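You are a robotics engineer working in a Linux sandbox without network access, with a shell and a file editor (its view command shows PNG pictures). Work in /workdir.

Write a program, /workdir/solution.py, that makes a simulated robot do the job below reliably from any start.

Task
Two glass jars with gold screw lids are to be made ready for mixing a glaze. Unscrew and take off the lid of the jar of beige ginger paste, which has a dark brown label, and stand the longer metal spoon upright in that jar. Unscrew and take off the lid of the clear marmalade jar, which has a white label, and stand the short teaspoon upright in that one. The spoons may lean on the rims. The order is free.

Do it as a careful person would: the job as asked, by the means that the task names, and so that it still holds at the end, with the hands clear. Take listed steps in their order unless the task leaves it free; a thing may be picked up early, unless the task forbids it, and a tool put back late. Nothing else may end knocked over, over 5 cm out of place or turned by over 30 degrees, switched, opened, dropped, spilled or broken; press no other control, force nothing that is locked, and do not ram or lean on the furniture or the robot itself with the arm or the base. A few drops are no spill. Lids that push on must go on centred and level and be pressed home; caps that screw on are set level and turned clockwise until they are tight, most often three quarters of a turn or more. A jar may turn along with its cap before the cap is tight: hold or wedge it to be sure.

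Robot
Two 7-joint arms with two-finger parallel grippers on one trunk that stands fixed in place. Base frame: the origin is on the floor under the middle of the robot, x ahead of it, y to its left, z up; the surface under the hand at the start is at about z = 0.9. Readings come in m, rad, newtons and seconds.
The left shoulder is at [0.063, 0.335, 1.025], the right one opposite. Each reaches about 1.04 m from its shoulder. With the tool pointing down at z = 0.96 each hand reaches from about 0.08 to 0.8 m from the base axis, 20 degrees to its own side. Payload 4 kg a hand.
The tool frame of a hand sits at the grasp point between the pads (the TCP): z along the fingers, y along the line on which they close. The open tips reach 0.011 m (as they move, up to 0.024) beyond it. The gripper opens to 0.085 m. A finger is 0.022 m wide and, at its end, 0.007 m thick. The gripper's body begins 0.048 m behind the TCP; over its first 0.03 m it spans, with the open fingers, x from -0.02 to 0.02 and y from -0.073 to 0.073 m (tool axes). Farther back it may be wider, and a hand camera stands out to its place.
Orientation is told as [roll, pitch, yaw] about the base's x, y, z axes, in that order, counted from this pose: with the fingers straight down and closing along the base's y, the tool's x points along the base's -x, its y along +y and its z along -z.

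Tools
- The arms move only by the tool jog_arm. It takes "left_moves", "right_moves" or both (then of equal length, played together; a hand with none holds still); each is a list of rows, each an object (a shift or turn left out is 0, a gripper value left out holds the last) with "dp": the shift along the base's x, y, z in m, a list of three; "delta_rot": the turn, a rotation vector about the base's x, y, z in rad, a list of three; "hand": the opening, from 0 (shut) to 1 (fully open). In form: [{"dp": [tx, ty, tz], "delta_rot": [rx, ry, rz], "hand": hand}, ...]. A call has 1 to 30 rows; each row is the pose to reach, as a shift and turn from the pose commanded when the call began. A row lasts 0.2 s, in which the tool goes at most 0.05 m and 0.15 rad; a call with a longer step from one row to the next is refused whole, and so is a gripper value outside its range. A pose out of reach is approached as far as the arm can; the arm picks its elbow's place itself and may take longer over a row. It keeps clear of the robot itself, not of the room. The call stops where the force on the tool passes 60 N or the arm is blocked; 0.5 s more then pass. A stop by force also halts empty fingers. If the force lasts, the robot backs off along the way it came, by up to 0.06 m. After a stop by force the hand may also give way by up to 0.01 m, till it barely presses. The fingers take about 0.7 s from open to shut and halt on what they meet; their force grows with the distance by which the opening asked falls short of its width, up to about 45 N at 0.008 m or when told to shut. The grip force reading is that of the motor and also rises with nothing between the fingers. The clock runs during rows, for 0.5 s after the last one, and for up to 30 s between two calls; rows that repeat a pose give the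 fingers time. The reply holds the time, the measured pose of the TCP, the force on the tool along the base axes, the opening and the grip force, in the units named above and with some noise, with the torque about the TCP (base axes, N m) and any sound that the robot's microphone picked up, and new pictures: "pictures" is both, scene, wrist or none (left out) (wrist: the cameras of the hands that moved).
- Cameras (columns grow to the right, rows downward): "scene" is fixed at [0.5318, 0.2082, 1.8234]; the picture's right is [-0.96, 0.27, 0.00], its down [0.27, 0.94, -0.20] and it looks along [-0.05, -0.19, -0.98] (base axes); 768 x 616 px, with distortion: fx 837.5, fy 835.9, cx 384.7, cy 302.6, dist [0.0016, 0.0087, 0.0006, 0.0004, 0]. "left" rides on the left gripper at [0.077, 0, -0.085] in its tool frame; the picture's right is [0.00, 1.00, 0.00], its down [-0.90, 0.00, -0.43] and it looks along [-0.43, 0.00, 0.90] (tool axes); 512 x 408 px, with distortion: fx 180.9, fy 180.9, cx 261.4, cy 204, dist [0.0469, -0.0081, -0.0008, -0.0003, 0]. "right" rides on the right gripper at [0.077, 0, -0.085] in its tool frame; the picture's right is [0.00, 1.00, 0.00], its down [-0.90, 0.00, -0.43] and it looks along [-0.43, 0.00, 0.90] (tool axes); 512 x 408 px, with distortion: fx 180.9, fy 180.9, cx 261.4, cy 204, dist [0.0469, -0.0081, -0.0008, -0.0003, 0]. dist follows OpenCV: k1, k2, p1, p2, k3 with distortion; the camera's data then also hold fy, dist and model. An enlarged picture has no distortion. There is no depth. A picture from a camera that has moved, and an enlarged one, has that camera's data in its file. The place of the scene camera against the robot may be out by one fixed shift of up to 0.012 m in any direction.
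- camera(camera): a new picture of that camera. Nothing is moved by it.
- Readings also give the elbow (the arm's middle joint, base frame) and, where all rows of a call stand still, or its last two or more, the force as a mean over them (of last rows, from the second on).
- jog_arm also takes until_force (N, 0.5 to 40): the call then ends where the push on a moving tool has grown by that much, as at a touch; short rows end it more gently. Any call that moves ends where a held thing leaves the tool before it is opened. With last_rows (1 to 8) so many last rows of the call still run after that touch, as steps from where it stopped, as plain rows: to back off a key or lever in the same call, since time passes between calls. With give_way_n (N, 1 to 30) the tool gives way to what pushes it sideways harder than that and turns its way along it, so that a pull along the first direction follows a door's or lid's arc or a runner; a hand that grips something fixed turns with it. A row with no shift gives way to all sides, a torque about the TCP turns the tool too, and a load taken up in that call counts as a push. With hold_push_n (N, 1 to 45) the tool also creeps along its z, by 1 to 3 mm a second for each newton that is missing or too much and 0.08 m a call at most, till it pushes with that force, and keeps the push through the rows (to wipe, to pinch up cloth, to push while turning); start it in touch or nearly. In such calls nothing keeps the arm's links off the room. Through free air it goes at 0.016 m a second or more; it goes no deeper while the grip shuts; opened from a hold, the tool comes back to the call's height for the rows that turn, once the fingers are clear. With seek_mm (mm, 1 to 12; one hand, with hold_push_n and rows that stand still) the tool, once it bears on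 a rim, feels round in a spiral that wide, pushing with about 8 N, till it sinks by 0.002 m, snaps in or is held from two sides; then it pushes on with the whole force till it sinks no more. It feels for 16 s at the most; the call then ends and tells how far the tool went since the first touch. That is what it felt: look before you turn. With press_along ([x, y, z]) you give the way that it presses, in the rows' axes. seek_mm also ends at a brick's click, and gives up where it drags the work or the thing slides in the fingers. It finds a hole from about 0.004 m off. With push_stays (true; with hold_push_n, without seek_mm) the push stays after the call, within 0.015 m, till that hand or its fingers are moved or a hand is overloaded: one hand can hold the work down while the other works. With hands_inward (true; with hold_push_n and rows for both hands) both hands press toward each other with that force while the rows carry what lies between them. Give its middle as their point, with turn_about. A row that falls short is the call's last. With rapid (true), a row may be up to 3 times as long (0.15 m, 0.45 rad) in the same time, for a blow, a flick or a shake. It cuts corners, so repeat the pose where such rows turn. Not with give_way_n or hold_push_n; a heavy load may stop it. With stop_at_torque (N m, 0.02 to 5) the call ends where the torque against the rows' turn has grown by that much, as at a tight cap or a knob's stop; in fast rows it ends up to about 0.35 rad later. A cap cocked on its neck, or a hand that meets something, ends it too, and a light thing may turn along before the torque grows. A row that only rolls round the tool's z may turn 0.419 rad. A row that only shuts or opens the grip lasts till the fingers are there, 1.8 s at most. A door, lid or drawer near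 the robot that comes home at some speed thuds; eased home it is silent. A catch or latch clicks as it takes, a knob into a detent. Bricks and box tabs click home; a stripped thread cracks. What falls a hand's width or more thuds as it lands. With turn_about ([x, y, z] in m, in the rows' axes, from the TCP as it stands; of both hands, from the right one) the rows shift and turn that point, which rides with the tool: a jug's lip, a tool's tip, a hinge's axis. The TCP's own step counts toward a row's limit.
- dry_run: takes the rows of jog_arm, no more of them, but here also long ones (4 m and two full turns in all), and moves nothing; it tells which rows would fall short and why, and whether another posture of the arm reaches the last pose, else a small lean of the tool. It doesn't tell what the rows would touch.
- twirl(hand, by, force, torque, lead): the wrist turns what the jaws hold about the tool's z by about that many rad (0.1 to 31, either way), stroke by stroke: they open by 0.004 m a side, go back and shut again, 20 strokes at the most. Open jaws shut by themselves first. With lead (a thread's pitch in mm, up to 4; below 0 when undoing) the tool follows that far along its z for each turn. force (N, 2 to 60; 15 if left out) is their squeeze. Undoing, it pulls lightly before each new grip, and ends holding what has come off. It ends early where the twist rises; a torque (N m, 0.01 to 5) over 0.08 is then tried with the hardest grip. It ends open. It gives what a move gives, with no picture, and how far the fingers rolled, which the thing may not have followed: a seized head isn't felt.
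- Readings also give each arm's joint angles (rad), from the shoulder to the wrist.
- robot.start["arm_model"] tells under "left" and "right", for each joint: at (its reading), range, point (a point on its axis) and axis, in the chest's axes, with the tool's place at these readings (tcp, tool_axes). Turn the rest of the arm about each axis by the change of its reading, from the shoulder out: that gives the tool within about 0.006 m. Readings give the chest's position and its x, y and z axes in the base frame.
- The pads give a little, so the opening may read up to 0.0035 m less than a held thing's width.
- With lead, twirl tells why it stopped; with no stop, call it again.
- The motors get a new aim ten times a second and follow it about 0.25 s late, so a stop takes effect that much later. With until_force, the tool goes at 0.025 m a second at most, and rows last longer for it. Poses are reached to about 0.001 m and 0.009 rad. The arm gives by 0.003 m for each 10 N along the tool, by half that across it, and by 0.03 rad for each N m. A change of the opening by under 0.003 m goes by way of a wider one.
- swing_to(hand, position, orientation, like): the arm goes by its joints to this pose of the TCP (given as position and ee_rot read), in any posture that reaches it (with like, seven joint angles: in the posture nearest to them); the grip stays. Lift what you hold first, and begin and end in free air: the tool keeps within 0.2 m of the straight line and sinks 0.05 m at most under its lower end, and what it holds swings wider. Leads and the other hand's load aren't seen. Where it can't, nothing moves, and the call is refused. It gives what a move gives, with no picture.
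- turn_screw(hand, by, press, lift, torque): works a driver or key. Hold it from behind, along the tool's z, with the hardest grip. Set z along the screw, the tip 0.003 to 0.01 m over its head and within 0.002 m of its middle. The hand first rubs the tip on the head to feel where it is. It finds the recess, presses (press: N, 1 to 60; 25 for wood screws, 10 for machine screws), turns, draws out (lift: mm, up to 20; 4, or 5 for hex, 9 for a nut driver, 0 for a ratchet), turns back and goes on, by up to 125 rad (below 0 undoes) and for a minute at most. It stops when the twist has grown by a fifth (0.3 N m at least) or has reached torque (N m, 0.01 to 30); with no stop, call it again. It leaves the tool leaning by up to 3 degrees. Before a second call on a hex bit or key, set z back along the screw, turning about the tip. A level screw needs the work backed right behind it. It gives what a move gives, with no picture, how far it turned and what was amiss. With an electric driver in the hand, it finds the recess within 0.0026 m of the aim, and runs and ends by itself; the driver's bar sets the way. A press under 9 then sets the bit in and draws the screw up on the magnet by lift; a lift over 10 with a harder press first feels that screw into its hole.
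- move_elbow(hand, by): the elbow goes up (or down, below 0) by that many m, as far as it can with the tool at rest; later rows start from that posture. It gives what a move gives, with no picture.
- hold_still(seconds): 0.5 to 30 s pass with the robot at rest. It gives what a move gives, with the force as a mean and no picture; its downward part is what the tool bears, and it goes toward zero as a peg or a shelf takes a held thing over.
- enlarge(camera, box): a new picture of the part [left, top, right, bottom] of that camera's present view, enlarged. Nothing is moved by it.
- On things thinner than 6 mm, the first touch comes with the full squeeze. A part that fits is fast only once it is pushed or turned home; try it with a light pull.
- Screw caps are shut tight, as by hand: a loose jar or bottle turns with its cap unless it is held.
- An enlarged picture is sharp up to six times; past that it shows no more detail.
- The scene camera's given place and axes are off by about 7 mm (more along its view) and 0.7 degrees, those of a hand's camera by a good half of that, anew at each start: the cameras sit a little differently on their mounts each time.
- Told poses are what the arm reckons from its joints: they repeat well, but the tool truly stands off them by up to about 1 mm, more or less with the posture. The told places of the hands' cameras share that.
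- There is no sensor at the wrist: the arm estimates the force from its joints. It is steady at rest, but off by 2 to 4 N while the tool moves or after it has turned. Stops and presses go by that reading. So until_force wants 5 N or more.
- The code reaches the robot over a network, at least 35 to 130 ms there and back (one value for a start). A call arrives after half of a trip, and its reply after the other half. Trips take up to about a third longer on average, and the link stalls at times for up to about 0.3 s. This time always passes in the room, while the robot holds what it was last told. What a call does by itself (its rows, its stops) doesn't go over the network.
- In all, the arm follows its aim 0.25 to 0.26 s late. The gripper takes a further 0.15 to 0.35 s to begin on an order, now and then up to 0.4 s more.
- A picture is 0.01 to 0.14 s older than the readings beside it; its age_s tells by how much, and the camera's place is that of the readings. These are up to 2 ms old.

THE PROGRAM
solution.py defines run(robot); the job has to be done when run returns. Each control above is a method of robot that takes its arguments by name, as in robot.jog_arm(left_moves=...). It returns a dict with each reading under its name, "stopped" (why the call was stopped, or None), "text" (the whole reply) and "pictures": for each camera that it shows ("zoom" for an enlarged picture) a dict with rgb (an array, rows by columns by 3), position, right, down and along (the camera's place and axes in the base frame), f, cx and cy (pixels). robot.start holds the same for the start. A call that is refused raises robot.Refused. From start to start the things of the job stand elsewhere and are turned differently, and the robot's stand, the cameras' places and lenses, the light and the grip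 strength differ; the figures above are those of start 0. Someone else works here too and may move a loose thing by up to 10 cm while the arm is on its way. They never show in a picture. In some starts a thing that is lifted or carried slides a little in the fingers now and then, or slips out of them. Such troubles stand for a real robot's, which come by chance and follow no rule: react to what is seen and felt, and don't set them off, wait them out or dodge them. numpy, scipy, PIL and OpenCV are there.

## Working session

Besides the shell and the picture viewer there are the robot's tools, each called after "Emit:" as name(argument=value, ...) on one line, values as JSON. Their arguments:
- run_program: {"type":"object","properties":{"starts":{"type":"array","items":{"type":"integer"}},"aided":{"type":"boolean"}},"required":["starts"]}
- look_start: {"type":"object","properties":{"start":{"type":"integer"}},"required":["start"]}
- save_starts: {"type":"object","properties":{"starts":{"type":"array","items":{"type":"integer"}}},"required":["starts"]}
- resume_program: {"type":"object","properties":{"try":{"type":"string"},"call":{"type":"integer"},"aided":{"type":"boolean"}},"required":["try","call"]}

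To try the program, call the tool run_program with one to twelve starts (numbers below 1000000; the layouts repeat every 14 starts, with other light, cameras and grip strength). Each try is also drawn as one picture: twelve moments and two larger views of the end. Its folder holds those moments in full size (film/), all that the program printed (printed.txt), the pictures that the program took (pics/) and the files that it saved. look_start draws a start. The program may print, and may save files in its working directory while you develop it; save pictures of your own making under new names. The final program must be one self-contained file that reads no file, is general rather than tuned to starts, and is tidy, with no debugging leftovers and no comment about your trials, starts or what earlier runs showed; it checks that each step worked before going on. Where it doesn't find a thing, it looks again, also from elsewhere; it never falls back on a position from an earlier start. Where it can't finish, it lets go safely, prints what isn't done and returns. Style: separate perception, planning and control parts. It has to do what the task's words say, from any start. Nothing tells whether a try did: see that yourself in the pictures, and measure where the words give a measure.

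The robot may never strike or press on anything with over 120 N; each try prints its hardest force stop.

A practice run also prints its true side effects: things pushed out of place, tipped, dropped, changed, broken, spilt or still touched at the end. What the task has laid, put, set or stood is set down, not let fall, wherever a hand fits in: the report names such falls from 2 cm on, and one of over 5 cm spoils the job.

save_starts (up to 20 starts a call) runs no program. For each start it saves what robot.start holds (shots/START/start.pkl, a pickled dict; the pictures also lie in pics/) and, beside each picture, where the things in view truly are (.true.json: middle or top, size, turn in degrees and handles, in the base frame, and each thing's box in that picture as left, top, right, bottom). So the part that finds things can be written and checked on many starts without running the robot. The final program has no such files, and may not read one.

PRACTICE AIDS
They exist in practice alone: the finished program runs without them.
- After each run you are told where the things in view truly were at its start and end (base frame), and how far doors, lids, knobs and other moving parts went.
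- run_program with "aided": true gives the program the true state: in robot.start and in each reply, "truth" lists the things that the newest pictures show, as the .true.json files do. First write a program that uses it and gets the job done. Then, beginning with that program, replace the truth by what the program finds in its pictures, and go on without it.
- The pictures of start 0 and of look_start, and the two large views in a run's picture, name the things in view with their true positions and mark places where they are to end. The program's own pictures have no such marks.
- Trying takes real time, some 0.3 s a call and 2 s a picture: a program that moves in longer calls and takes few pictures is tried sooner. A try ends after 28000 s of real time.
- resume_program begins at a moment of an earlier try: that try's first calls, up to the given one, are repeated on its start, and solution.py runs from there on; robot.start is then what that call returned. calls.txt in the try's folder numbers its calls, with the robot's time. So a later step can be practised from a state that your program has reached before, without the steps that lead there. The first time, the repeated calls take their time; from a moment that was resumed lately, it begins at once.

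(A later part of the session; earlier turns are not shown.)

Emit:
run_program(starts=[0,1,2,4,5,6,9,11], aided=true)

```text
start 0: the program ran to its end; ended at 89 s after 52 calls; force stops 0; side effects: none; picture: runs/007_start0/film.png
truly, at the start (base frame, m): ginger paste jar middle [0.586, -0.057, 0.962], turned 157.0 degrees; spoon middle [0.495, 0.267, 0.909], turned -5.0 degrees; orange marmalade jar middle [0.376, -0.042, 0.951], turned 160.0 degrees; teaspoon middle [0.437, 0.046, 0.907], turned 2.0 degrees; batter tub lid middle [0.473, -0.385, 1.105], turned -90.0 degrees; yellow citrus reamer middle [0.574, -0.187, 1.03], turned -90.0 degrees; lid middle [0.376, -0.042, 0.999], turned 160.0 degrees; batter tub middle [0.473, -0.385, 1.003], turned -90.0 degrees; juicer cup middle [0.566, -0.187, 0.961], turned -90.0 degrees; gold jar lid middle [0.586, -0.057, 1.022], turned 157.0 degrees; steel milk jug middle [0.669, -0.236, 0.947], turned -150.0 degrees; hand soap pump middle [0.725, -0.036, 1.091], slid to -0.0 (shut 0.0, open 0.012); front lid clip middle [0.788, -0.116, 1.1], turned to 0.0 degrees (shut 0.0, open 110.0); spare tub lid middle [0.627, -0.559, 1.107], turned -90.0 degrees; hand soap bottle middle [0.733, -0.04, 0.986], turned -65.0 degrees; spare tub middle [0.627, -0.562, 1.004], turned -90.0 degrees
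truly, at the end (base frame, m): ginger paste jar middle [0.586, -0.057, 0.962], turned 157.0 degrees; spoon middle [0.496, 0.267, 0.909], turned -5.0 degrees; ginger jar top [0.586, -0.057, 0.905], turned 157.0 degrees; orange marmalade jar middle [0.373, -0.048, 0.951], turned 161.0 degrees; teaspoon middle [0.425, 0.084, 0.908], turned 22.0 degrees; jam jar top [0.373, -0.048, 0.904], turned 161.0 degrees; lid middle [0.373, -0.048, 0.999], turned 161.0 degrees; gold jar lid middle [0.586, -0.057, 1.022], turned 157.0 degrees; yellow citrus reamer middle [0.574, -0.187, 1.03], turned -90.0 degrees; juicer cup middle [0.566, -0.187, 0.961], turned -90.0 degrees; hand soap pump middle [0.725, -0.036, 1.091], slid to -0.0 (shut 0.0, open 0.012); batter tub middle [0.473, -0.385, 1.003], turned -90.0 degrees; hand soap bottle middle [0.733, -0.04, 0.986], turned -65.0 degrees; steel milk jug middle [0.669, -0.236, 0.947], turned -150.0 degrees
truly, parts that move: hand soap pump slides from 0 (shut) to 12 (open) mm: -0 at the start, -0 to -0 on the way, -0 at the end; front lid clip turns from 0 (shut) to 110 (open) degrees: 0 at the start, 0 to 0 on the way, 0 at the end
teaspoon z 0.9248 [-0.4  0.1  0.3]
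  grip 37 rel [-41.   1.  18.] yaw 3.0 tilt 6 z 0.907 gap 0.0084  []
  lift 38 rel [-41.   1.  18.] yaw 3.0 tilt 6 z 0.937 gap 0.0084  []
  up 39 rel [-27.  40.  81.] yaw 22.0 tilt 176 z 0.908 gap 0.0 stopped in row 3 (left hand): the held thing left the tool;  []
  end {'name': 'teaspoon', 'centre': [0.425, 0.084, 0.908], 'size': [0.14, 0.029, 0.014], 'yaw': 22.0, 'tilt': 176, 'foot_top_z': [0.897, 0.919], 'handles': [[0.407, 0.077, 0.909]]}
spoon z 0.9241 [0.5 1.4 4.7]
  grip 56 rel [44.  0. 15.] yaw -5.0 tilt 1 z 0.909 gap 0.0111  []
  lift 57 rel [44.  0. 15.] yaw -5.0 tilt 1 z 0.94 gap 0.0111  []
  up 59 rel [44.  0. 15.] yaw -5.0 tilt 1 z 1.11 gap 0.0111  []
  side 60 rel [45.  0. 15.] yaw -5.0 tilt 1 z 1.109 gap 0.0111  []
  roll 62 rel [44.  1. 15.] yaw -5.0 tilt 25 z 1.116 gap 0.0111  []
  back 64 rel [44.  0. 16.] yaw -5.0 tilt 4 z 1.108 gap 0.0111  []
  down 65 rel [45. -0. 19.] yaw -5.0 tilt 2 z 0.909 gap 0.0111  []
  end {'name': 'spoon', 'centre': [0.496, 0.267, 0.909], 'size': [0.189, 0.039, 0.018], 'yaw': -5.0, 'tilt': 4, 'foot_top_z': [0.899, 0.919], 'handles': [[0.469, 0.269, 0.908]]}
orange marmalade jar MOVED [ 0.376 -0.042  0.951] [0.373, -0.048, 0.951]
  grip 80 rel [-0. -0. 59.] yaw 161.0 tilt 0 z 0.951 gap 0.0609  []
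  lift 81 rel [-1. -1. 59.] yaw 161.0 tilt 0 z 0.959 gap 0.0609  []
  side 82 rel [-1. -0. 59.] yaw 161.0 tilt 0 z 0.959 gap 0.0609  []
  back 84 rel [-1.  0. 58.] yaw 161.0 tilt 0 z 0.96 gap 0.0609  []
  up 85 rel [-1.  0. 58.] yaw 161.0 tilt 0 z 0.982 gap 0.0609  []
  down 86 rel [-0.  0. 58.] yaw 161.0 tilt 0 z 0.952 gap 0.0609  []

start 1: the program ran to its end; ended at 85 s after 54 calls; force stops 0; side effects: none; picture: runs/007_start1/film.png
truly, at the start (base frame, m): ginger paste jar middle [0.744, -0.103, 0.962], turned -70.0 degrees; spoon middle [0.55, 0.153, 0.909], turned 178.0 degrees; orange marmalade jar middle [0.422, -0.082, 0.951], turned 33.0 degrees; teaspoon middle [0.568, 0.024, 0.907], turned -21.0 degrees; batter tub lid middle [0.523, -0.385, 1.105], turned -90.0 degrees; lid middle [0.422, -0.082, 0.999], turned 32.0 degrees; batter tub middle [0.523, -0.385, 1.003], turned -90.0 degrees; yellow citrus reamer middle [0.624, -0.187, 1.03], turned -90.0 degrees; juicer cup middle [0.616, -0.186, 0.961], turned -90.0 degrees; steel milk jug middle [0.719, -0.236, 0.947], turned -150.0 degrees; gold jar lid middle [0.744, -0.103, 1.022], turned -70.0 degrees; spare tub lid middle [0.677, -0.559, 1.107], turned -90.0 degrees; hand soap pump middle [0.775, -0.036, 1.091], slid to -0.0 (shut 0.0, open 0.012)
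truly, at the end (base frame, m): ginger paste jar middle [0.744, -0.103, 0.962], turned -70.0 degrees; spoon middle [0.55, 0.158, 0.909], turned 176.0 degrees; ginger jar top [0.744, -0.103, 0.905], turned -70.0 degrees; orange marmalade jar middle [0.422, -0.082, 0.951], turned 32.0 degrees; teaspoon middle [0.395, 0.147, 0.908], turned 8.0 degrees; jam jar top [0.422, -0.082, 0.904], turned 32.0 degrees; lid middle [0.422, -0.082, 0.999], turned 32.0 degrees; yellow citrus reamer middle [0.624, -0.187, 1.03], turned -90.0 degrees; juicer cup middle [0.616, -0.186, 0.961], turned -90.0 degrees; batter tub lid middle [0.523, -0.385, 1.105], turned -90.0 degrees; gold jar lid middle [0.744, -0.103, 1.022], turned -70.0 degrees; batter tub middle [0.523, -0.385, 1.003], turned -90.0 degrees; hand soap pump middle [0.775, -0.036, 1.091], slid to -0.0 (shut 0.0, open 0.012); steel milk jug middle [0.719, -0.236, 0.947], turned -150.0 degrees; hand soap bottle middle [0.783, -0.04, 0.986], turned -65.0 degrees; front lid clip middle [0.838, -0.116, 1.1], turned to 0.0 degrees (shut 0.0, open 110.0)
truly, parts that move: hand soap pump slides from 0 (shut) to 12 (open) mm: -0 at the start, -0 to -0 on the way, -0 at the end; front lid clip turns from 0 (shut) to 110 (open) degrees: 0 at the start, 0 to 0 on the way, 0 at the end; left lid clip turns from 0 (shut) to 110 (open) degrees: 0 at the start, 0 to 0 on the way, 0 at the end
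teaspoon z 0.9242 [-2.8 -2.6 -1.7]
  grip 32 rel [40. -0. 17.] yaw -21.0 tilt 1 z 0.907 gap 0.0087  []
  lift 34 rel [40. -0. 17.] yaw -21.0 tilt 1 z 0.938 gap 0.0087  []
  up 35 rel [40. -0. 17.] yaw -21.0 tilt 2 z 1.106 gap 0.0087  []
  side 37 rel [40.  0. 17.] yaw -21.0 tilt 2 z 1.108 gap 0.0087  []
  roll 38 rel [40. -0. 17.] yaw -22.0 tilt 14 z 1.118 gap 0.0087  []
  end {'name': 'teaspoon', 'centre': [0.393, 0.138, 0.905], 'size': [0.14, 0.029, 0.014], 'yaw': 5.0, 'tilt': 164, 'foot_top_z': [0.883, 0.926], 'handles': [[0.374, 0.136, 0.902]]}
spoon z 0.925 [-1.5 -2.9 -2.4]
  grip 49 rel [-45.  -0.  16.] yaw 176.0 tilt 14 z 0.909 gap 0.0112  []
  lift 50 rel [-46.  -1.  16.] yaw 176.0 tilt 14 z 0.939 gap 0.0112  []
  up 52 rel [-45.  -1.  16.] yaw 176.0 tilt 14 z 1.109 gap 0.0112  []
  side 54 rel [-45.  -0.  16.] yaw 176.0 tilt 14 z 1.108 gap 0.0112  []
  roll 56 rel [-45.  -0.  16.] yaw 176.0 tilt 33 z 1.064 gap 0.0112  []
  back 57 rel [-45.  -1.  17.] yaw 176.0 tilt 15 z 1.108 gap 0.0112  []
  down 59 rel [-45.  -1.  16.] yaw 176.0 tilt 15 z 0.911 gap 0.0112  []
  end {'name': 'spoon', 'centre': [0.55, 0.158, 0.909], 'size': [0.189, 0.039, 0.018], 'yaw': 176.0, 'tilt': 17, 'foot_top_z': [0.894, 0.924], 'handles': [[0.577, 0.156, 0.909]]}
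  grip 76 rel [ 1. -1. 59.] yaw 32.0 tilt 0 z 0.951 gap 0.0608  []
  lift 77 rel [-0.  0. 58.] yaw 32.0 tilt 0 z 0.959 gap 0.0608  []
  side 78 rel [ 1.  0. 59.] yaw 33.0 tilt 0 z 0.959 gap 0.0608  []
  back 79 rel [ 0. -0. 59.] yaw 32.0 tilt 0 z 0.96 gap 0.0608  []
  up 81 rel [-0. -0. 59.] yaw 32.0 tilt 0 z 0.981 gap 0.0608  []
  down 82 rel [ 1. -0. 59.] yaw 32.0 tilt 0 z 0.951 gap 0.0608  []

start 2: the program ran to its end; ended at 87 s after 46 calls; force stops 0; side effects: none; picture: runs/007_start2/film.png
truly, at the start (base frame, m): ginger paste jar middle [0.744, -0.153, 0.962], turned -70.0 degrees; spoon middle [0.406, 0.197, 0.909], turned -110.0 degrees; orange marmalade jar middle [0.433, -0.218, 0.951], turned 129.0 degrees; teaspoon middle [0.536, -0.071, 0.907], turned 29.0 degrees; jam jar top [0.433, -0.218, 0.904], turned 129.0 degrees; lid middle [0.433, -0.218, 0.999], turned 129.0 degrees; batter tub lid middle [0.523, -0.435, 1.105], turned -90.0 degrees; batter tub middle [0.523, -0.435, 1.003], turned -90.0 degrees; yellow citrus reamer middle [0.624, -0.237, 1.03], turned -90.0 degrees; juicer cup middle [0.616, -0.236, 0.961], turned -90.0 degrees; gold jar lid middle [0.744, -0.153, 1.022], turned -70.0 degrees; steel milk jug middle [0.719, -0.286, 0.947], turned -150.0 degrees; hand soap pump middle [0.775, -0.086, 1.091], slid to -0.0 (shut 0.0, open 0.012)
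truly, at the end (base frame, m): ginger paste jar middle [0.744, -0.153, 0.962], turned -70.0 degrees; spoon middle [0.406, 0.197, 0.909], turned -111.0 degrees; ginger jar top [0.744, -0.153, 0.905], turned -70.0 degrees; orange marmalade jar middle [0.434, -0.219, 0.951], turned 129.0 degrees; teaspoon middle [0.592, -0.146, 0.907], turned 26.0 degrees; lid middle [0.434, -0.219, 0.999], turned 129.0 degrees; batter tub lid middle [0.523, -0.435, 1.105], turned -90.0 degrees; yellow citrus reamer middle [0.624, -0.237, 1.03], turned -90.0 degrees; juicer cup middle [0.616, -0.236, 0.961], turned -90.0 degrees; batter tub middle [0.523, -0.435, 1.003], turned -90.0 degrees; gold jar lid middle [0.744, -0.153, 1.022], turned -70.0 degrees; hand soap pump middle [0.775, -0.086, 1.091], slid to -0.0 (shut 0.0, open 0.012); steel milk jug middle [0.719, -0.286, 0.947], turned -150.0 degrees; front lid clip middle [0.838, -0.166, 1.1], turned to 0.0 degrees (shut 0.0, open 110.0); hand soap bottle middle [0.783, -0.09, 0.986], turned -65.0 degrees
truly, parts that move: hand soap pump slides from 0 (shut) to 12 (open) mm: -0 at the start, -0 to -0 on the way, -0 at the end; front lid clip turns from 0 (shut) to 110 (open) degrees: 0 at the start, 0 to 0 on the way, 0 at the end; left lid clip turns from 0 (shut) to 110 (open) degrees: 0 at the start, 0 to 0 on the way, 0 at the end
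teaspoon MOVED at descent [ 0.536 -0.071  0.907] [0.592, -0.146, 0.907] 29.0 26.0
teaspoon unreachable
spoon z 0.9246 [-2.   0.3 -0.4]
  grip 52 rel [-45.  -0.  16.] yaw -111.0 tilt 1 z 0.909 gap 0.0113  []
  lift 54 rel [-44.  -0.  16.] yaw -111.0 tilt 1 z 0.939 gap 0.0113  []
  up 55 rel [-44.  -1.  16.] yaw -111.0 tilt 1 z 1.109 gap 0.0113  []
  side 57 rel [-45.  -1.  16.] yaw -111.0 tilt 1 z 1.109 gap 0.0113  []
  roll 58 rel [-45.  -0.  16.] yaw -111.0 tilt 29 z 1.126 gap 0.0113  []
  back 60 rel [-45.  -1.  15.] yaw -111.0 tilt 1 z 1.109 gap 0.0113  []
  down 62 rel [-45.   0.  16.] yaw -111.0 tilt 1 z 0.911 gap 0.0113  []
  end {'name': 'spoon', 'centre': [0.406, 0.197, 0.909], 'size': [0.189, 0.039, 0.018], 'yaw': -111.0, 'tilt': 0, 'foot_top_z': [0.9, 0.918], 'handles': [[0.415, 0.222, 0.908]]}
  grip 78 rel [ 0.  1. 59.] yaw 129.0 tilt 0 z 0.952 gap 0.0605  []
  lift 78 rel [-0. -0. 59.] yaw 129.0 tilt 0 z 0.958 gap 0.0605  []
  side 80 rel [ 1.  1. 59.] yaw 129.0 tilt 0 z 0.959 gap 0.0605  []
  back 81 rel [ 0.  0. 59.] yaw 129.0 tilt 0 z 0.959 gap 0.0605  []
  up 82 rel [ 0.  0. 60.] yaw 129.0 tilt 0 z 0.981 gap 0.0605  []
  down 84 rel [-0.  1. 59.] yaw 129.0 tilt 0 z 0.952 gap 0.0605  []

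start 4: the program ran to its end; ended at 85 s after 49 calls; force stops 0; side effects: none; picture: runs/007_start4/film.png
truly, at the start (base frame, m): ginger paste jar middle [0.644, -0.153, 0.962], turned -70.0 degrees; spoon middle [0.486, 0.121, 0.909], turned 98.0 degrees; ginger jar top [0.644, -0.153, 0.905], turned -70.0 degrees; orange marmalade jar middle [0.393, -0.177, 0.951], turned -85.0 degrees; teaspoon middle [0.443, -0.071, 0.907], turned 23.0 degrees; jam jar top [0.393, -0.177, 0.904], turned -85.0 degrees; lid middle [0.393, -0.177, 0.999], turned -85.0 degrees; batter tub lid middle [0.423, -0.435, 1.105], turned -90.0 degrees; yellow citrus reamer middle [0.524, -0.237, 1.03], turned -90.0 degrees; juicer cup middle [0.516, -0.236, 0.961], turned -90.0 degrees; batter tub middle [0.423, -0.435, 1.003], turned -90.0 degrees; hand soap pump middle [0.675, -0.086, 1.091], slid to -0.0 (shut 0.0, open 0.012); gold jar lid middle [0.644, -0.153, 1.022], turned -70.0 degrees; hand soap bottle middle [0.683, -0.09, 0.986], turned -65.0 degrees; steel milk jug middle [0.619, -0.286, 0.947], turned -150.0 degrees; front lid clip middle [0.738, -0.166, 1.1], turned to 0.0 degrees (shut 0.0, open 110.0)
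truly, at the end (base frame, m): ginger paste jar middle [0.644, -0.153, 0.962], turned -70.0 degrees; spoon middle [0.484, 0.098, 0.909], turned 95.0 degrees; orange marmalade jar middle [0.393, -0.177, 0.951], turned -85.0 degrees; teaspoon middle [0.435, -0.057, 0.907], turned 38.0 degrees; lid middle [0.393, -0.177, 0.999], turned -85.0 degrees; yellow citrus reamer middle [0.524, -0.237, 1.03], turned -90.0 degrees; juicer cup middle [0.516, -0.236, 0.961], turned -90.0 degrees; batter tub lid middle [0.423, -0.435, 1.105], turned -90.0 degrees; gold jar lid middle [0.644, -0.153, 1.022], turned -70.0 degrees; hand soap pump middle [0.675, -0.086, 1.091], slid to -0.0 (shut 0.0, open 0.012); batter tub middle [0.423, -0.435, 1.003], turned -90.0 degrees; steel milk jug middle [0.619, -0.286, 0.947], turned -150.0 degrees; front lid clip middle [0.738, -0.166, 1.1], turned to 0.0 degrees (shut 0.0, open 110.0); hand soap bottle middle [0.683, -0.09, 0.986], turned -65.0 degrees; blue cleaning cloth middle [0.795, -0.164, 1.121], its own corners [[0.826, -0.082, 1.129], [0.83, -0.086, 1.128], [0.747, -0.095, 1.122], [0.75, -0.093, 1.123]], 18% lying open; food box lid middle [0.802, -0.158, 1.116], turned -83.0 degrees
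truly, parts that move: hand soap pump slides from 0 (shut) to 12 (open) mm: -0 at the start, -0 to -0 on the way, -0 at the end; front lid clip turns from 0 (shut) to 110 (open) degrees: 0 at the start, 0 to 0 on the way, 0 at the end; left lid clip turns from 0 (shut) to 110 (open) degrees: 0 at the start, 0 to 0 on the way, 0 at the end
teaspoon z 0.9313 [-1.   2.5  9.8]
  grip 36 rel [-41.   2.  21.] yaw 32.0 tilt 93 z 0.91 gap 0.0025  []
  lift 38 rel [-41.   3.  21.] yaw 33.0 tilt 93 z 0.934 gap 0.0025  []
  up 39 rel [-41.   3.  21.] yaw 33.0 tilt 93 z 1.104 gap 0.0025  []
  side 41 rel [-40.   3.  21.] yaw 33.0 tilt 93 z 1.103 gap 0.0025  []
  roll 42 rel [-41.   3.  21.] yaw 33.0 tilt 97 z 1.091 gap 0.0025  []
  back 44 rel [-41.   3.  22.] yaw 32.0 tilt 92 z 1.103 gap 0.0025  []
  down 46 rel [-41.   2.  22.] yaw 32.0 tilt 92 z 0.91 gap 0.0025  []
  end {'name': 'teaspoon', 'centre': [0.435, -0.057, 0.907], 'size': [0.14, 0.029, 0.014], 'yaw': 38.0, 'tilt': 13, 'foot_top_z': [0.897, 0.918], 'handles': [[0.419, -0.069, 0.907]]}
spoon z 0.9248 [-2.5  1.5  3.4]
  grip 60 rel [-44.   0.  16.] yaw 98.0 tilt 1 z 0.909 gap 0.0112  []
  lift 61 rel [-44.  -0.  16.] yaw 98.0 tilt 1 z 0.939 gap 0.0112  []
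  up 63 rel [-23.   6. 215.] yaw 95.0 tilt 14 z 0.909 gap 0.0 stopped in row 6 (left hand): the held thing left the tool;  []
  end {'name': 'spoon', 'centre': [0.484, 0.098, 0.909], 'size': [0.189, 0.039, 0.018], 'yaw': 95.0, 'tilt': 14, 'foot_top_z': [0.895, 0.923], 'handles': [[0.486, 0.072, 0.909]]}
  grip 76 rel [ 1.  1. 59.] yaw -85.0 tilt 0 z 0.951 gap 0.0607  []
  lift 77 rel [ 1.  0. 59.] yaw -85.0 tilt 0 z 0.959 gap 0.0607  []
  side 78 rel [ 0.  1. 59.] yaw -85.0 tilt 0 z 0.959 gap 0.0607  []
  back 80 rel [ 1.  0. 58.] yaw -85.0 tilt 0 z 0.96 gap 0.0607  []
  up 81 rel [ 0.  0. 59.] yaw -85.0 tilt 0 z 0.981 gap 0.0607  []
  down 82 rel [ 0.  0. 58.] yaw -85.0 tilt 0 z 0.952 gap 0.0607  []

start 5: the program ran to its end; ended at 93 s after 54 calls; force stops 0; side effects: none; picture: runs/007_start5/film.png
truly, at the start (base frame, m): ginger paste jar middle [0.542, -0.012, 0.962], turned -166.0 degrees; spoon middle [0.587, 0.201, 0.909], turned 112.0 degrees; orange marmalade jar middle [0.4, -0.106, 0.951], turned 48.0 degrees; teaspoon middle [0.454, 0.204, 0.907], turned 55.0 degrees; jam jar top [0.4, -0.106, 0.904], turned 48.0 degrees; lid middle [0.4, -0.106, 0.999], turned 48.0 degrees; gold jar lid middle [0.542, -0.012, 1.022], turned -166.0 degrees; batter tub lid middle [0.473, -0.385, 1.105], turned -90.0 degrees; yellow citrus reamer middle [0.574, -0.187, 1.03], turned -90.0 degrees; juicer cup middle [0.566, -0.187, 0.961], turned -90.0 degrees; batter tub middle [0.473, -0.385, 1.003], turned -90.0 degrees; hand soap pump middle [0.725, -0.036, 1.091], slid to -0.0 (shut 0.0, open 0.012); steel milk jug middle [0.669, -0.236, 0.947], turned -150.0 degrees; hand soap bottle middle [0.733, -0.04, 0.986], turned -65.0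 degrees
truly, at the end (base frame, m): ginger paste jar middle [0.542, -0.012, 0.962], turned -166.0 degrees; spoon middle [0.587, 0.201, 0.909], turned 112.0 degrees; orange marmalade jar middle [0.4, -0.106, 0.951], turned 48.0 degrees; teaspoon middle [0.443, 0.21, 0.907], turned 71.0 degrees; jam jar top [0.4, -0.106, 0.904], turned 48.0 degrees; lid middle [0.4, -0.106, 0.999], turned 48.0 degrees; gold jar lid middle [0.542, -0.012, 1.022], turned -166.0 degrees; yellow citrus reamer middle [0.574, -0.187, 1.03], turned -90.0 degrees; juicer cup middle [0.566, -0.187, 0.961], turned -90.0 degrees; batter tub lid middle [0.473, -0.385, 1.105], turned -90.0 degrees; batter tub middle [0.473, -0.385, 1.003], turned -90.0 degrees; hand soap pump middle [0.725, -0.036, 1.091], slid to -0.0 (shut 0.0, open 0.012); steel milk jug middle [0.669, -0.236, 0.947], turned -150.0 degrees; hand soap bottle middle [0.733, -0.04, 0.986], turned -65.0 degrees; front lid clip middle [0.788, -0.116, 1.1], turned to 0.0 degrees (shut 0.0, open 110.0); blue cleaning cloth middle [0.845, -0.114, 1.121], its own corners [[0.876, -0.032, 1.129], [0.88, -0.036, 1.128], [0.797, -0.046, 1.122], [0.8, -0.043, 1.123]], 18% lying open
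truly, parts that move: hand soap pump slides from 0 (shut) to 12 (open) mm: -0 at the start, -0 to -0 on the way, -0 at the end; front lid clip turns from 0 (shut) to 110 (open) degrees: 0 at the start, 0 to 0 on the way, 0 at the end
teaspoon z 0.932 [-0.2  1.3 15.1]
  grip 35 rel [-41.   4.  22.] yaw 65.0 tilt 88 z 0.91 gap 0.0022  []
  lift 36 rel [-41.   3.  22.] yaw 65.0 tilt 88 z 0.933 gap 0.0022  []
  up 38 rel [-40.   3.  21.] yaw 65.0 tilt 89 z 1.104 gap 0.0022  []
  side 40 rel [-41.   3.  22.] yaw 65.0 tilt 89 z 1.103 gap 0.0022  []
  roll 41 rel [-41.   2.  22.] yaw 65.0 tilt 94 z 1.061 gap 0.0022  []
  back 43 rel [-41.   2.  21.] yaw 65.0 tilt 89 z 1.104 gap 0.0022  []
  down 45 rel [-41.   3.  22.] yaw 64.0 tilt 91 z 0.91 gap 0.0022  []
  end {'name': 'teaspoon', 'centre': [0.443, 0.21, 0.907], 'size': [0.14, 0.029, 0.014], 'yaw': 71.0, 'tilt': 18, 'foot_top_z': [0.896, 0.919], 'handles': [[0.437, 0.192, 0.907]]}
spoon z 0.9243 [1.9 2.  2.5]
  grip 58 rel [-44.   0.  15.] yaw 112.0 tilt 0 z 0.909 gap 0.0111  []
  lift 60 rel [-45.  -0.  16.] yaw 112.0 tilt 0 z 0.939 gap 0.0111  []
  up 62 rel [-44.  -0.  16.] yaw 112.0 tilt 0 z 1.109 gap 0.0111  []
  side 63 rel [-44.  -0.  16.] yaw 112.0 tilt 0 z 1.109 gap 0.0111  []
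  roll 65 rel [-45.  -0.  16.] yaw 112.0 tilt 29 z 1.036 gap 0.0111  []
  back 66 rel [-45.  -0.  16.] yaw 112.0 tilt 0 z 1.109 gap 0.0111  []
  down 68 rel [-45.  -0.  16.] yaw 112.0 tilt 0 z 0.911 gap 0.0111  []
  end {'name': 'spoon', 'centre': [0.587, 0.201, 0.909], 'size': [0.189, 0.039, 0.018], 'yaw': 112.0, 'tilt': 0, 'foot_top_z': [0.9, 0.918], 'handles': [[0.597, 0.176, 0.908]]}
  grip 84 rel [-0. -0. 59.] yaw 48.0 tilt 0 z 0.951 gap 0.0603  []
  lift 85 rel [-0. -0. 58.] yaw 48.0 tilt 0 z 0.959 gap 0.0603  []
  side 86 rel [-0.  0. 58.] yaw 48.0 tilt 0 z 0.959 gap 0.0603  []
  back 88 rel [-0. -0. 58.] yaw 48.0 tilt 0 z 0.96 gap 0.0603  []
  up 89 rel [ 0.  1. 59.] yaw 48.0 tilt 0 z 0.982 gap 0.0603  []
  down 90 rel [-0. -1. 59.] yaw 48.0 tilt 0 z 0.951 gap 0.0603  []

start 6: the program ran to its end; ended at 82 s after 57 calls; force stops 0; side effects: teaspoon on the floor; picture: runs/007_start6/film.png
truly, at the start (base frame, m): ginger paste jar middle [0.673, 0.009, 0.962], turned 105.0 degrees; spoon middle [0.498, 0.28, 0.909], turned 113.0 degrees; ginger jar top [0.673, 0.009, 0.905], turned 105.0 degrees; orange marmalade jar middle [0.346, -0.189, 0.951], turned 30.0 degrees; teaspoon middle [0.353, -0.002, 0.907], turned 126.0 degrees; jam jar top [0.346, -0.189, 0.904], turned 30.0 degrees; lid middle [0.346, -0.189, 0.999], turned 30.0 degrees; batter tub lid middle [0.473, -0.435, 1.105], turned -90.0 degrees; yellow citrus reamer middle [0.574, -0.237, 1.03], turned -90.0 degrees; batter tub middle [0.473, -0.435, 1.003], turned -90.0 degrees; juicer cup middle [0.566, -0.236, 0.961], turned -90.0 degrees; hand soap pump middle [0.725, -0.086, 1.091], slid to -0.0 (shut 0.0, open 0.012); steel milk jug middle [0.669, -0.286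, 0.947], turned -150.0 degrees; gold jar lid middle [0.673, 0.009, 1.022], turned 105.0 degrees; front lid clip middle [0.788, -0.166, 1.1], turned to 0.0 degrees (shut 0.0, open 110.0); hand soap bottle middle [0.733, -0.09, 0.986], turned -65.0 degrees
truly, at the end (base frame, m): ginger paste jar middle [0.673, 0.009, 0.962], turned 105.0 degrees; spoon middle [0.649, 0.163, 0.91], turned 48.0 degrees; orange marmalade jar middle [0.347, -0.188, 0.951], turned 27.0 degrees; lid middle [0.347, -0.188, 0.999], turned 27.0 degrees; yellow citrus reamer middle [0.574, -0.237, 1.03], turned -90.0 degrees; batter tub lid middle [0.473, -0.435, 1.105], turned -90.0 degrees; juicer cup middle [0.566, -0.236, 0.961], turned -90.0 degrees; batter tub middle [0.473, -0.435, 1.003], turned -90.0 degrees; hand soap pump middle [0.725, -0.086, 1.091], slid to -0.0 (shut 0.0, open 0.012); gold jar lid middle [0.673, 0.009, 1.022], turned 105.0 degrees; steel milk jug middle [0.669, -0.286, 0.947], turned -150.0 degrees; hand soap bottle middle [0.733, -0.09, 0.986], turned -65.0 degrees; front lid clip middle [0.788, -0.166, 1.1], turned to 0.0 degrees (shut 0.0, open 110.0)
truly, parts that move: hand soap pump slides from 0 (shut) to 12 (open) mm: -0 at the start, -0 to -0 on the way, -0 at the end; front lid clip turns from 0 (shut) to 110 (open) degrees: 0 at the start, 0 to 0 on the way, 0 at the end
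teaspoon z 0.9248 [-1.4 -1.6  6.1]
  grip 30 rel [-40.   1.  18.] yaw 126.0 tilt 6 z 0.907 gap 0.0087  []
  lift 31 rel [-40.   1.  17.] yaw 126.0 tilt 6 z 0.938 gap 0.0087  []
  up 33 rel [-40.   7.  22.] yaw 139.0 tilt 101 z 1.103 gap 0.0037  []
  side 34 rel [-39.   4.  22.] yaw 136.0 tilt 92 z 1.103 gap 0.0025  []
  roll 36 rel [-39.   3.  21.] yaw 137.0 tilt 96 z 1.035 gap 0.0025  []
  back 37 rel [-509.   76.  859.] yaw 36.0 tilt 126 z 0.099 gap 0.0 stopped in row 3 (left hand): the held thing left the tool;  []
  end {'name': 'teaspoon', 'centre': [0.43, 0.272, 0.008], 'size': [0.14, 0.029, 0.014], 'yaw': -148.0, 'tilt': 176, 'foot_top_z': [-0.003, 0.019], 'handles': [[0.446, 0.282, 0.009]]}
spoon MOVED at descent [0.498 0.28  0.909] [0.564, 0.24, 0.909] 113.0 114.0
spoon z 0.925 [ 0.1 -0.4  4.3]
  grip 54 rel [-43.   1.  16.] yaw 113.0 tilt 13 z 0.909 gap 0.0112  []
  lift 56 rel [-43.   1.  16.] yaw 113.0 tilt 14 z 0.939 gap 0.0112  []
  up 57 rel [ 61. -46. 216.] yaw 48.0 tilt 175 z 0.909 gap 0.0  []
  side 58 rel [ 63. -44. 215.] yaw 48.0 tilt 177 z 0.91 gap 0.0 stopped in row 1 (left hand): the held thing left the tool;  []
  end {'name': 'spoon', 'centre': [0.649, 0.163, 0.91], 'size': [0.189, 0.039, 0.018], 'yaw': 48.0, 'tilt': 177, 'foot_top_z': [0.897, 0.922], 'handles': [[0.631, 0.144, 0.911]]}
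  grip 71 rel [-0. -0. 59.] yaw 30.0 tilt 0 z 0.951 gap 0.0605  []
  lift 72 rel [-0. -0. 58.] yaw 30.0 tilt 0 z 0.96 gap 0.0605  []
  side 74 rel [ 0. -0. 68.] yaw 27.0 tilt 0 z 0.951 gap 0.0601  []
  back 76 rel [ 0. -0. 67.] yaw 27.0 tilt 0 z 0.952 gap 0.0601  []
  up 77 rel [-0. -0. 68.] yaw 27.0 tilt 0 z 0.973 gap 0.0601  []
  down 78 rel [-0. -1. 68.] yaw 27.0 tilt 0 z 0.951 gap 0.0601  []

start 9: the program ran to its end; ended at 89 s after 50 calls; force stops 0; side effects: none; picture: runs/007_start9/film.png
truly, at the start (base frame, m): ginger paste jar middle [0.624, -0.104, 0.962], turned 114.0 degrees; spoon middle [0.412, 0.002, 0.909], turned -179.0 degrees; ginger jar top [0.624, -0.104, 0.905], turned 114.0 degrees; orange marmalade jar middle [0.419, -0.099, 0.951], turned 69.0 degrees; teaspoon middle [0.329, 0.137, 0.907], turned -64.0 degrees; lid middle [0.419, -0.099, 0.999], turned 69.0 degrees; batter tub lid middle [0.473, -0.435, 1.105], turned -90.0 degrees; yellow citrus reamer middle [0.574, -0.237, 1.03], turned -90.0 degrees; juicer cup middle [0.566, -0.237, 0.961], turned -90.0 degrees; batter tub middle [0.473, -0.435, 1.003], turned -90.0 degrees; gold jar lid middle [0.624, -0.104, 1.022], turned 114.0 degrees; steel milk jug middle [0.669, -0.286, 0.947], turned -150.0 degrees; hand soap pump middle [0.725, -0.086, 1.091], slid to -0.0 (shut 0.0, open 0.012); front lid clip middle [0.788, -0.166, 1.1], turned to 0.0 degrees (shut 0.0, open 110.0); hand soap bottle middle [0.733, -0.09, 0.986], turned -65.0 degrees; spare tub lid middle [0.627, -0.609, 1.107], turned -90.0 degrees
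truly, at the end (base frame, m): ginger paste jar middle [0.624, -0.104, 0.962], turned 114.0 degrees; spoon middle [0.412, 0.002, 0.909], turned -179.0 degrees; orange marmalade jar middle [0.419, -0.098, 0.951], turned 69.0 degrees; teaspoon middle [0.338, 0.142, 0.907], turned -45.0 degrees; lid middle [0.419, -0.098, 0.999], turned 69.0 degrees; gold jar lid middle [0.624, -0.104, 1.022], turned 114.0 degrees; yellow citrus reamer middle [0.574, -0.237, 1.03], turned -90.0 degrees; juicer cup middle [0.566, -0.237, 0.961], turned -90.0 degrees; hand soap pump middle [0.725, -0.086, 1.091], slid to -0.0 (shut 0.0, open 0.012); batter tub lid middle [0.473, -0.435, 1.105], turned -90.0 degrees; hand soap bottle middle [0.733, -0.09, 0.986], turned -65.0 degrees; batter tub middle [0.473, -0.435, 1.003], turned -90.0 degrees; front lid clip middle [0.788, -0.166, 1.1], turned to 0.0 degrees (shut 0.0, open 110.0); steel milk jug middle [0.669, -0.286, 0.947], turned -150.0 degrees; left lid clip middle [0.841, -0.069, 1.1], turned to 0.0 degrees (shut 0.0, open 110.0); blue cleaning cloth middle [0.845, -0.164, 1.121], its own corners [[0.876, -0.082, 1.129], [0.88, -0.086, 1.128], [0.797, -0.096, 1.122], [0.8, -0.093, 1.123]], 18% lying open
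truly, parts that move: hand soap pump slides from 0 (shut) to 12 (open) mm: -0 at the start, -0 to -0 on the way, -0 at the end; front lid clip turns from 0 (shut) to 110 (open) degrees: 0 at the start, 0 to 0 on the way, 0 at the end; left lid clip turns from 0 (shut) to 110 (open) degrees: 0 at the start, 0 to 0 on the way, 0 at the end
teaspoon z 0.9253 [ 0.4 -2.4  1.9]
  grip 36 rel [-40.   1.  17.] yaw -63.0 tilt 7 z 0.908 gap 0.0084  []
  lift 38 rel [-40.  11.  48.] yaw -45.0 tilt 18 z 0.907 gap 0.0  []
  up 39 rel [-40.  10.  49.] yaw -45.0 tilt 18 z 0.907 gap 0.0 stopped in row 1 (left hand): the held thing left the tool;  []
  end {'name': 'teaspoon', 'centre': [0.338, 0.142, 0.907], 'size': [0.14, 0.029, 0.014], 'yaw': -45.0, 'tilt': 18, 'foot_top_z': [0.896, 0.919], 'handles': [[0.324, 0.156, 0.907]]}
spoon z 0.9243 [ 0.6 -1.9 -0.3]
  grip 54 rel [-45.   0.  15.] yaw -179.0 tilt 0 z 0.909 gap 0.0112  []
  lift 56 rel [-45.   0.  15.] yaw -179.0 tilt 0 z 0.94 gap 0.0112  []
  up 58 rel [-44.   0.  15.] yaw -179.0 tilt 0 z 1.109 gap 0.0112  []
  side 59 rel [-45.   0.  16.] yaw -179.0 tilt 0 z 1.109 gap 0.0112  []
  roll 61 rel [-45.   0.  16.] yaw -179.0 tilt 29 z 1.066 gap 0.0112  []
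  back 62 rel [-44.   0.  16.] yaw -179.0 tilt 1 z 1.109 gap 0.0112  []
  down 64 rel [-44.  -0.  15.] yaw -179.0 tilt 1 z 0.912 gap 0.0112  []
  end {'name': 'spoon', 'centre': [0.412, 0.002, 0.909], 'size': [0.189, 0.039, 0.018], 'yaw': -179.0, 'tilt': 0, 'foot_top_z': [0.9, 0.918], 'handles': [[0.438, 0.002, 0.908]]}
  grip 80 rel [-1. -1. 59.] yaw 69.0 tilt 0 z 0.951 gap 0.0607  []
  lift 80 rel [-0. -1. 59.] yaw 69.0 tilt 0 z 0.959 gap 0.0607  []
  side 82 rel [-1. -1. 59.] yaw 69.0 tilt 0 z 0.958 gap 0.0607  []
  back 83 rel [-1. -1. 59.] yaw 69.0 tilt 0 z 0.959 gap 0.0607  []
  up 84 rel [-0. -1. 58.] yaw 69.0 tilt 0 z 0.982 gap 0.0607  []
  down 86 rel [-0. -1. 59.] yaw 69.0 tilt 0 z 0.951 gap 0.0607  []

start 11: the program ran to its end; ended at 93 s after 53 calls; force stops 0; side effects: none; picture: runs/007_start11/film.png
truly, at the start (base frame, m): ginger paste jar middle [0.627, 0.02, 0.962], turned 114.0 degrees; spoon middle [0.555, 0.286, 0.909], turned 112.0 degrees; ginger jar top [0.627, 0.02, 0.905], turned 114.0 degrees; orange marmalade jar middle [0.478, -0.148, 0.951], turned -20.0 degrees; teaspoon middle [0.429, 0.218, 0.907], turned 48.0 degrees; jam jar top [0.478, -0.148, 0.904], turned -20.0 degrees; lid middle [0.478, -0.148, 0.999], turned -20.0 degrees; batter tub lid middle [0.523, -0.335, 1.105], turned -90.0 degrees; yellow citrus reamer middle [0.624, -0.137, 1.03], turned -90.0 degrees; batter tub middle [0.523, -0.335, 1.003], turned -90.0 degrees; juicer cup middle [0.616, -0.137, 0.961], turned -90.0 degrees; gold jar lid middle [0.627, 0.02, 1.022], turned 114.0 degrees; steel milk jug middle [0.719, -0.186, 0.947], turned -150.0 degrees; hand soap pump middle [0.775, 0.014, 1.091], slid to -0.0 (shut 0.0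, open 0.012); front lid clip middle [0.838, -0.066, 1.1], turned to 0.0 degrees (shut 0.0, open 110.0); hand soap bottle middle [0.783, 0.01, 0.986], turned -65.0 degrees
truly, at the end (base frame, m): ginger paste jar middle [0.627, 0.02, 0.962], turned 114.0 degrees; spoon middle [0.554, 0.286, 0.909], turned 112.0 degrees; ginger jar top [0.627, 0.02, 0.905], turned 114.0 degrees; orange marmalade jar middle [0.478, -0.148, 0.951], turned -21.0 degrees; teaspoon middle [0.419, 0.223, 0.907], turned 65.0 degrees; jam jar top [0.478, -0.148, 0.904], turned -21.0 degrees; lid middle [0.478, -0.148, 0.999], turned -21.0 degrees; batter tub lid middle [0.523, -0.335, 1.105], turned -90.0 degrees; yellow citrus reamer middle [0.624, -0.137, 1.03], turned -90.0 degrees; juicer cup middle [0.616, -0.137, 0.961], turned -90.0 degrees; batter tub middle [0.523, -0.335, 1.003], turned -90.0 degrees; gold jar lid middle [0.627, 0.02, 1.022], turned 114.0 degrees; steel milk jug middle [0.719, -0.186, 0.947], turned -150.0 degrees; hand soap pump middle [0.775, 0.014, 1.091], slid to -0.0 (shut 0.0, open 0.012); front lid clip middle [0.838, -0.066, 1.1], turned to 0.0 degrees (shut 0.0, open 110.0); hand soap bottle middle [0.783, 0.01, 0.986], turned -65.0 degrees
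truly, parts that move: hand soap pump slides from 0 (shut) to 12 (open) mm: -0 at the start, -0 to -0 on the way, -0 at the end; front lid clip turns from 0 (shut) to 110 (open) degrees: 0 at the start, 0 to 0 on the way, 0 at the end
teaspoon z 0.9282 [0. 1. 9.]
  grip 36 rel [-40.   3.  18.] yaw 57.0 tilt 91 z 0.91 gap 0.0028  []
  lift 37 rel [-40.   3.  18.] yaw 57.0 tilt 91 z 0.937 gap 0.0028  []
  up 39 rel [-39.   3.  16.] yaw 58.0 tilt 91 z 1.109 gap 0.0025  []
  side 40 rel [-39.   3.  17.] yaw 58.0 tilt 91 z 1.108 gap 0.0025  []
  roll 42 rel [-39.   3.  17.] yaw 59.0 tilt 96 z 1.072 gap 0.0025  []
  back 44 rel [-39.   2.  17.] yaw 57.0 tilt 91 z 1.108 gap 0.0025  []
  down 46 rel [-39.   3.  16.] yaw 58.0 tilt 93 z 0.912 gap 0.0025  []
  end {'name': 'teaspoon', 'centre': [0.419, 0.223, 0.907], 'size': [0.14, 0.029, 0.014], 'yaw': 65.0, 'tilt': 18, 'foot_top_z': [0.896, 0.919], 'handles': [[0.41, 0.205, 0.907]]}
spoon z 0.9247 [0.7 2.5 4.2]
  grip 59 rel [-44.   1.  16.] yaw 112.0 tilt 0 z 0.909 gap 0.0112  []
  lift 60 rel [-44.   0.  16.] yaw 112.0 tilt 0 z 0.939 gap 0.0112  []
  up 62 rel [-44.   1.  16.] yaw 112.0 tilt 0 z 1.109 gap 0.0112  []
  side 64 rel [-44.   0.  16.] yaw 112.0 tilt 0 z 1.109 gap 0.0112  []
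  roll 65 rel [-45.   1.  16.] yaw 112.0 tilt 29 z 1.036 gap 0.0112  []
  back 67 rel [-44.   0.  16.] yaw 112.0 tilt 1 z 1.109 gap 0.0112  []
  down 69 rel [-45.   0.  16.] yaw 112.0 tilt 1 z 0.912 gap 0.0112  []
  end {'name': 'spoon', 'centre': [0.554, 0.286, 0.909], 'size': [0.189, 0.039, 0.018], 'yaw': 112.0, 'tilt': 0, 'foot_top_z': [0.9, 0.918], 'handles': [[0.564, 0.261, 0.908]]}
  grip 84 rel [ 1. -1. 59.] yaw -21.0 tilt 0 z 0.951 gap 0.0608  []
  lift 84 rel [ 1. -1. 59.] yaw -21.0 tilt 0 z 0.959 gap 0.0608  []
  side 86 rel [ 0. -1. 58.] yaw -21.0 tilt 0 z 0.96 gap 0.0608  []
  back 87 rel [ 1. -1. 59.] yaw -21.0 tilt 0 z 0.959 gap 0.0608  []
  up 88 rel [ 0. -0. 59.] yaw -21.0 tilt 0 z 0.982 gap 0.0608  []
  down 90 rel [ 0. -1. 58.] yaw -21.0 tilt 0 z 0.952 gap 0.0608  []
```

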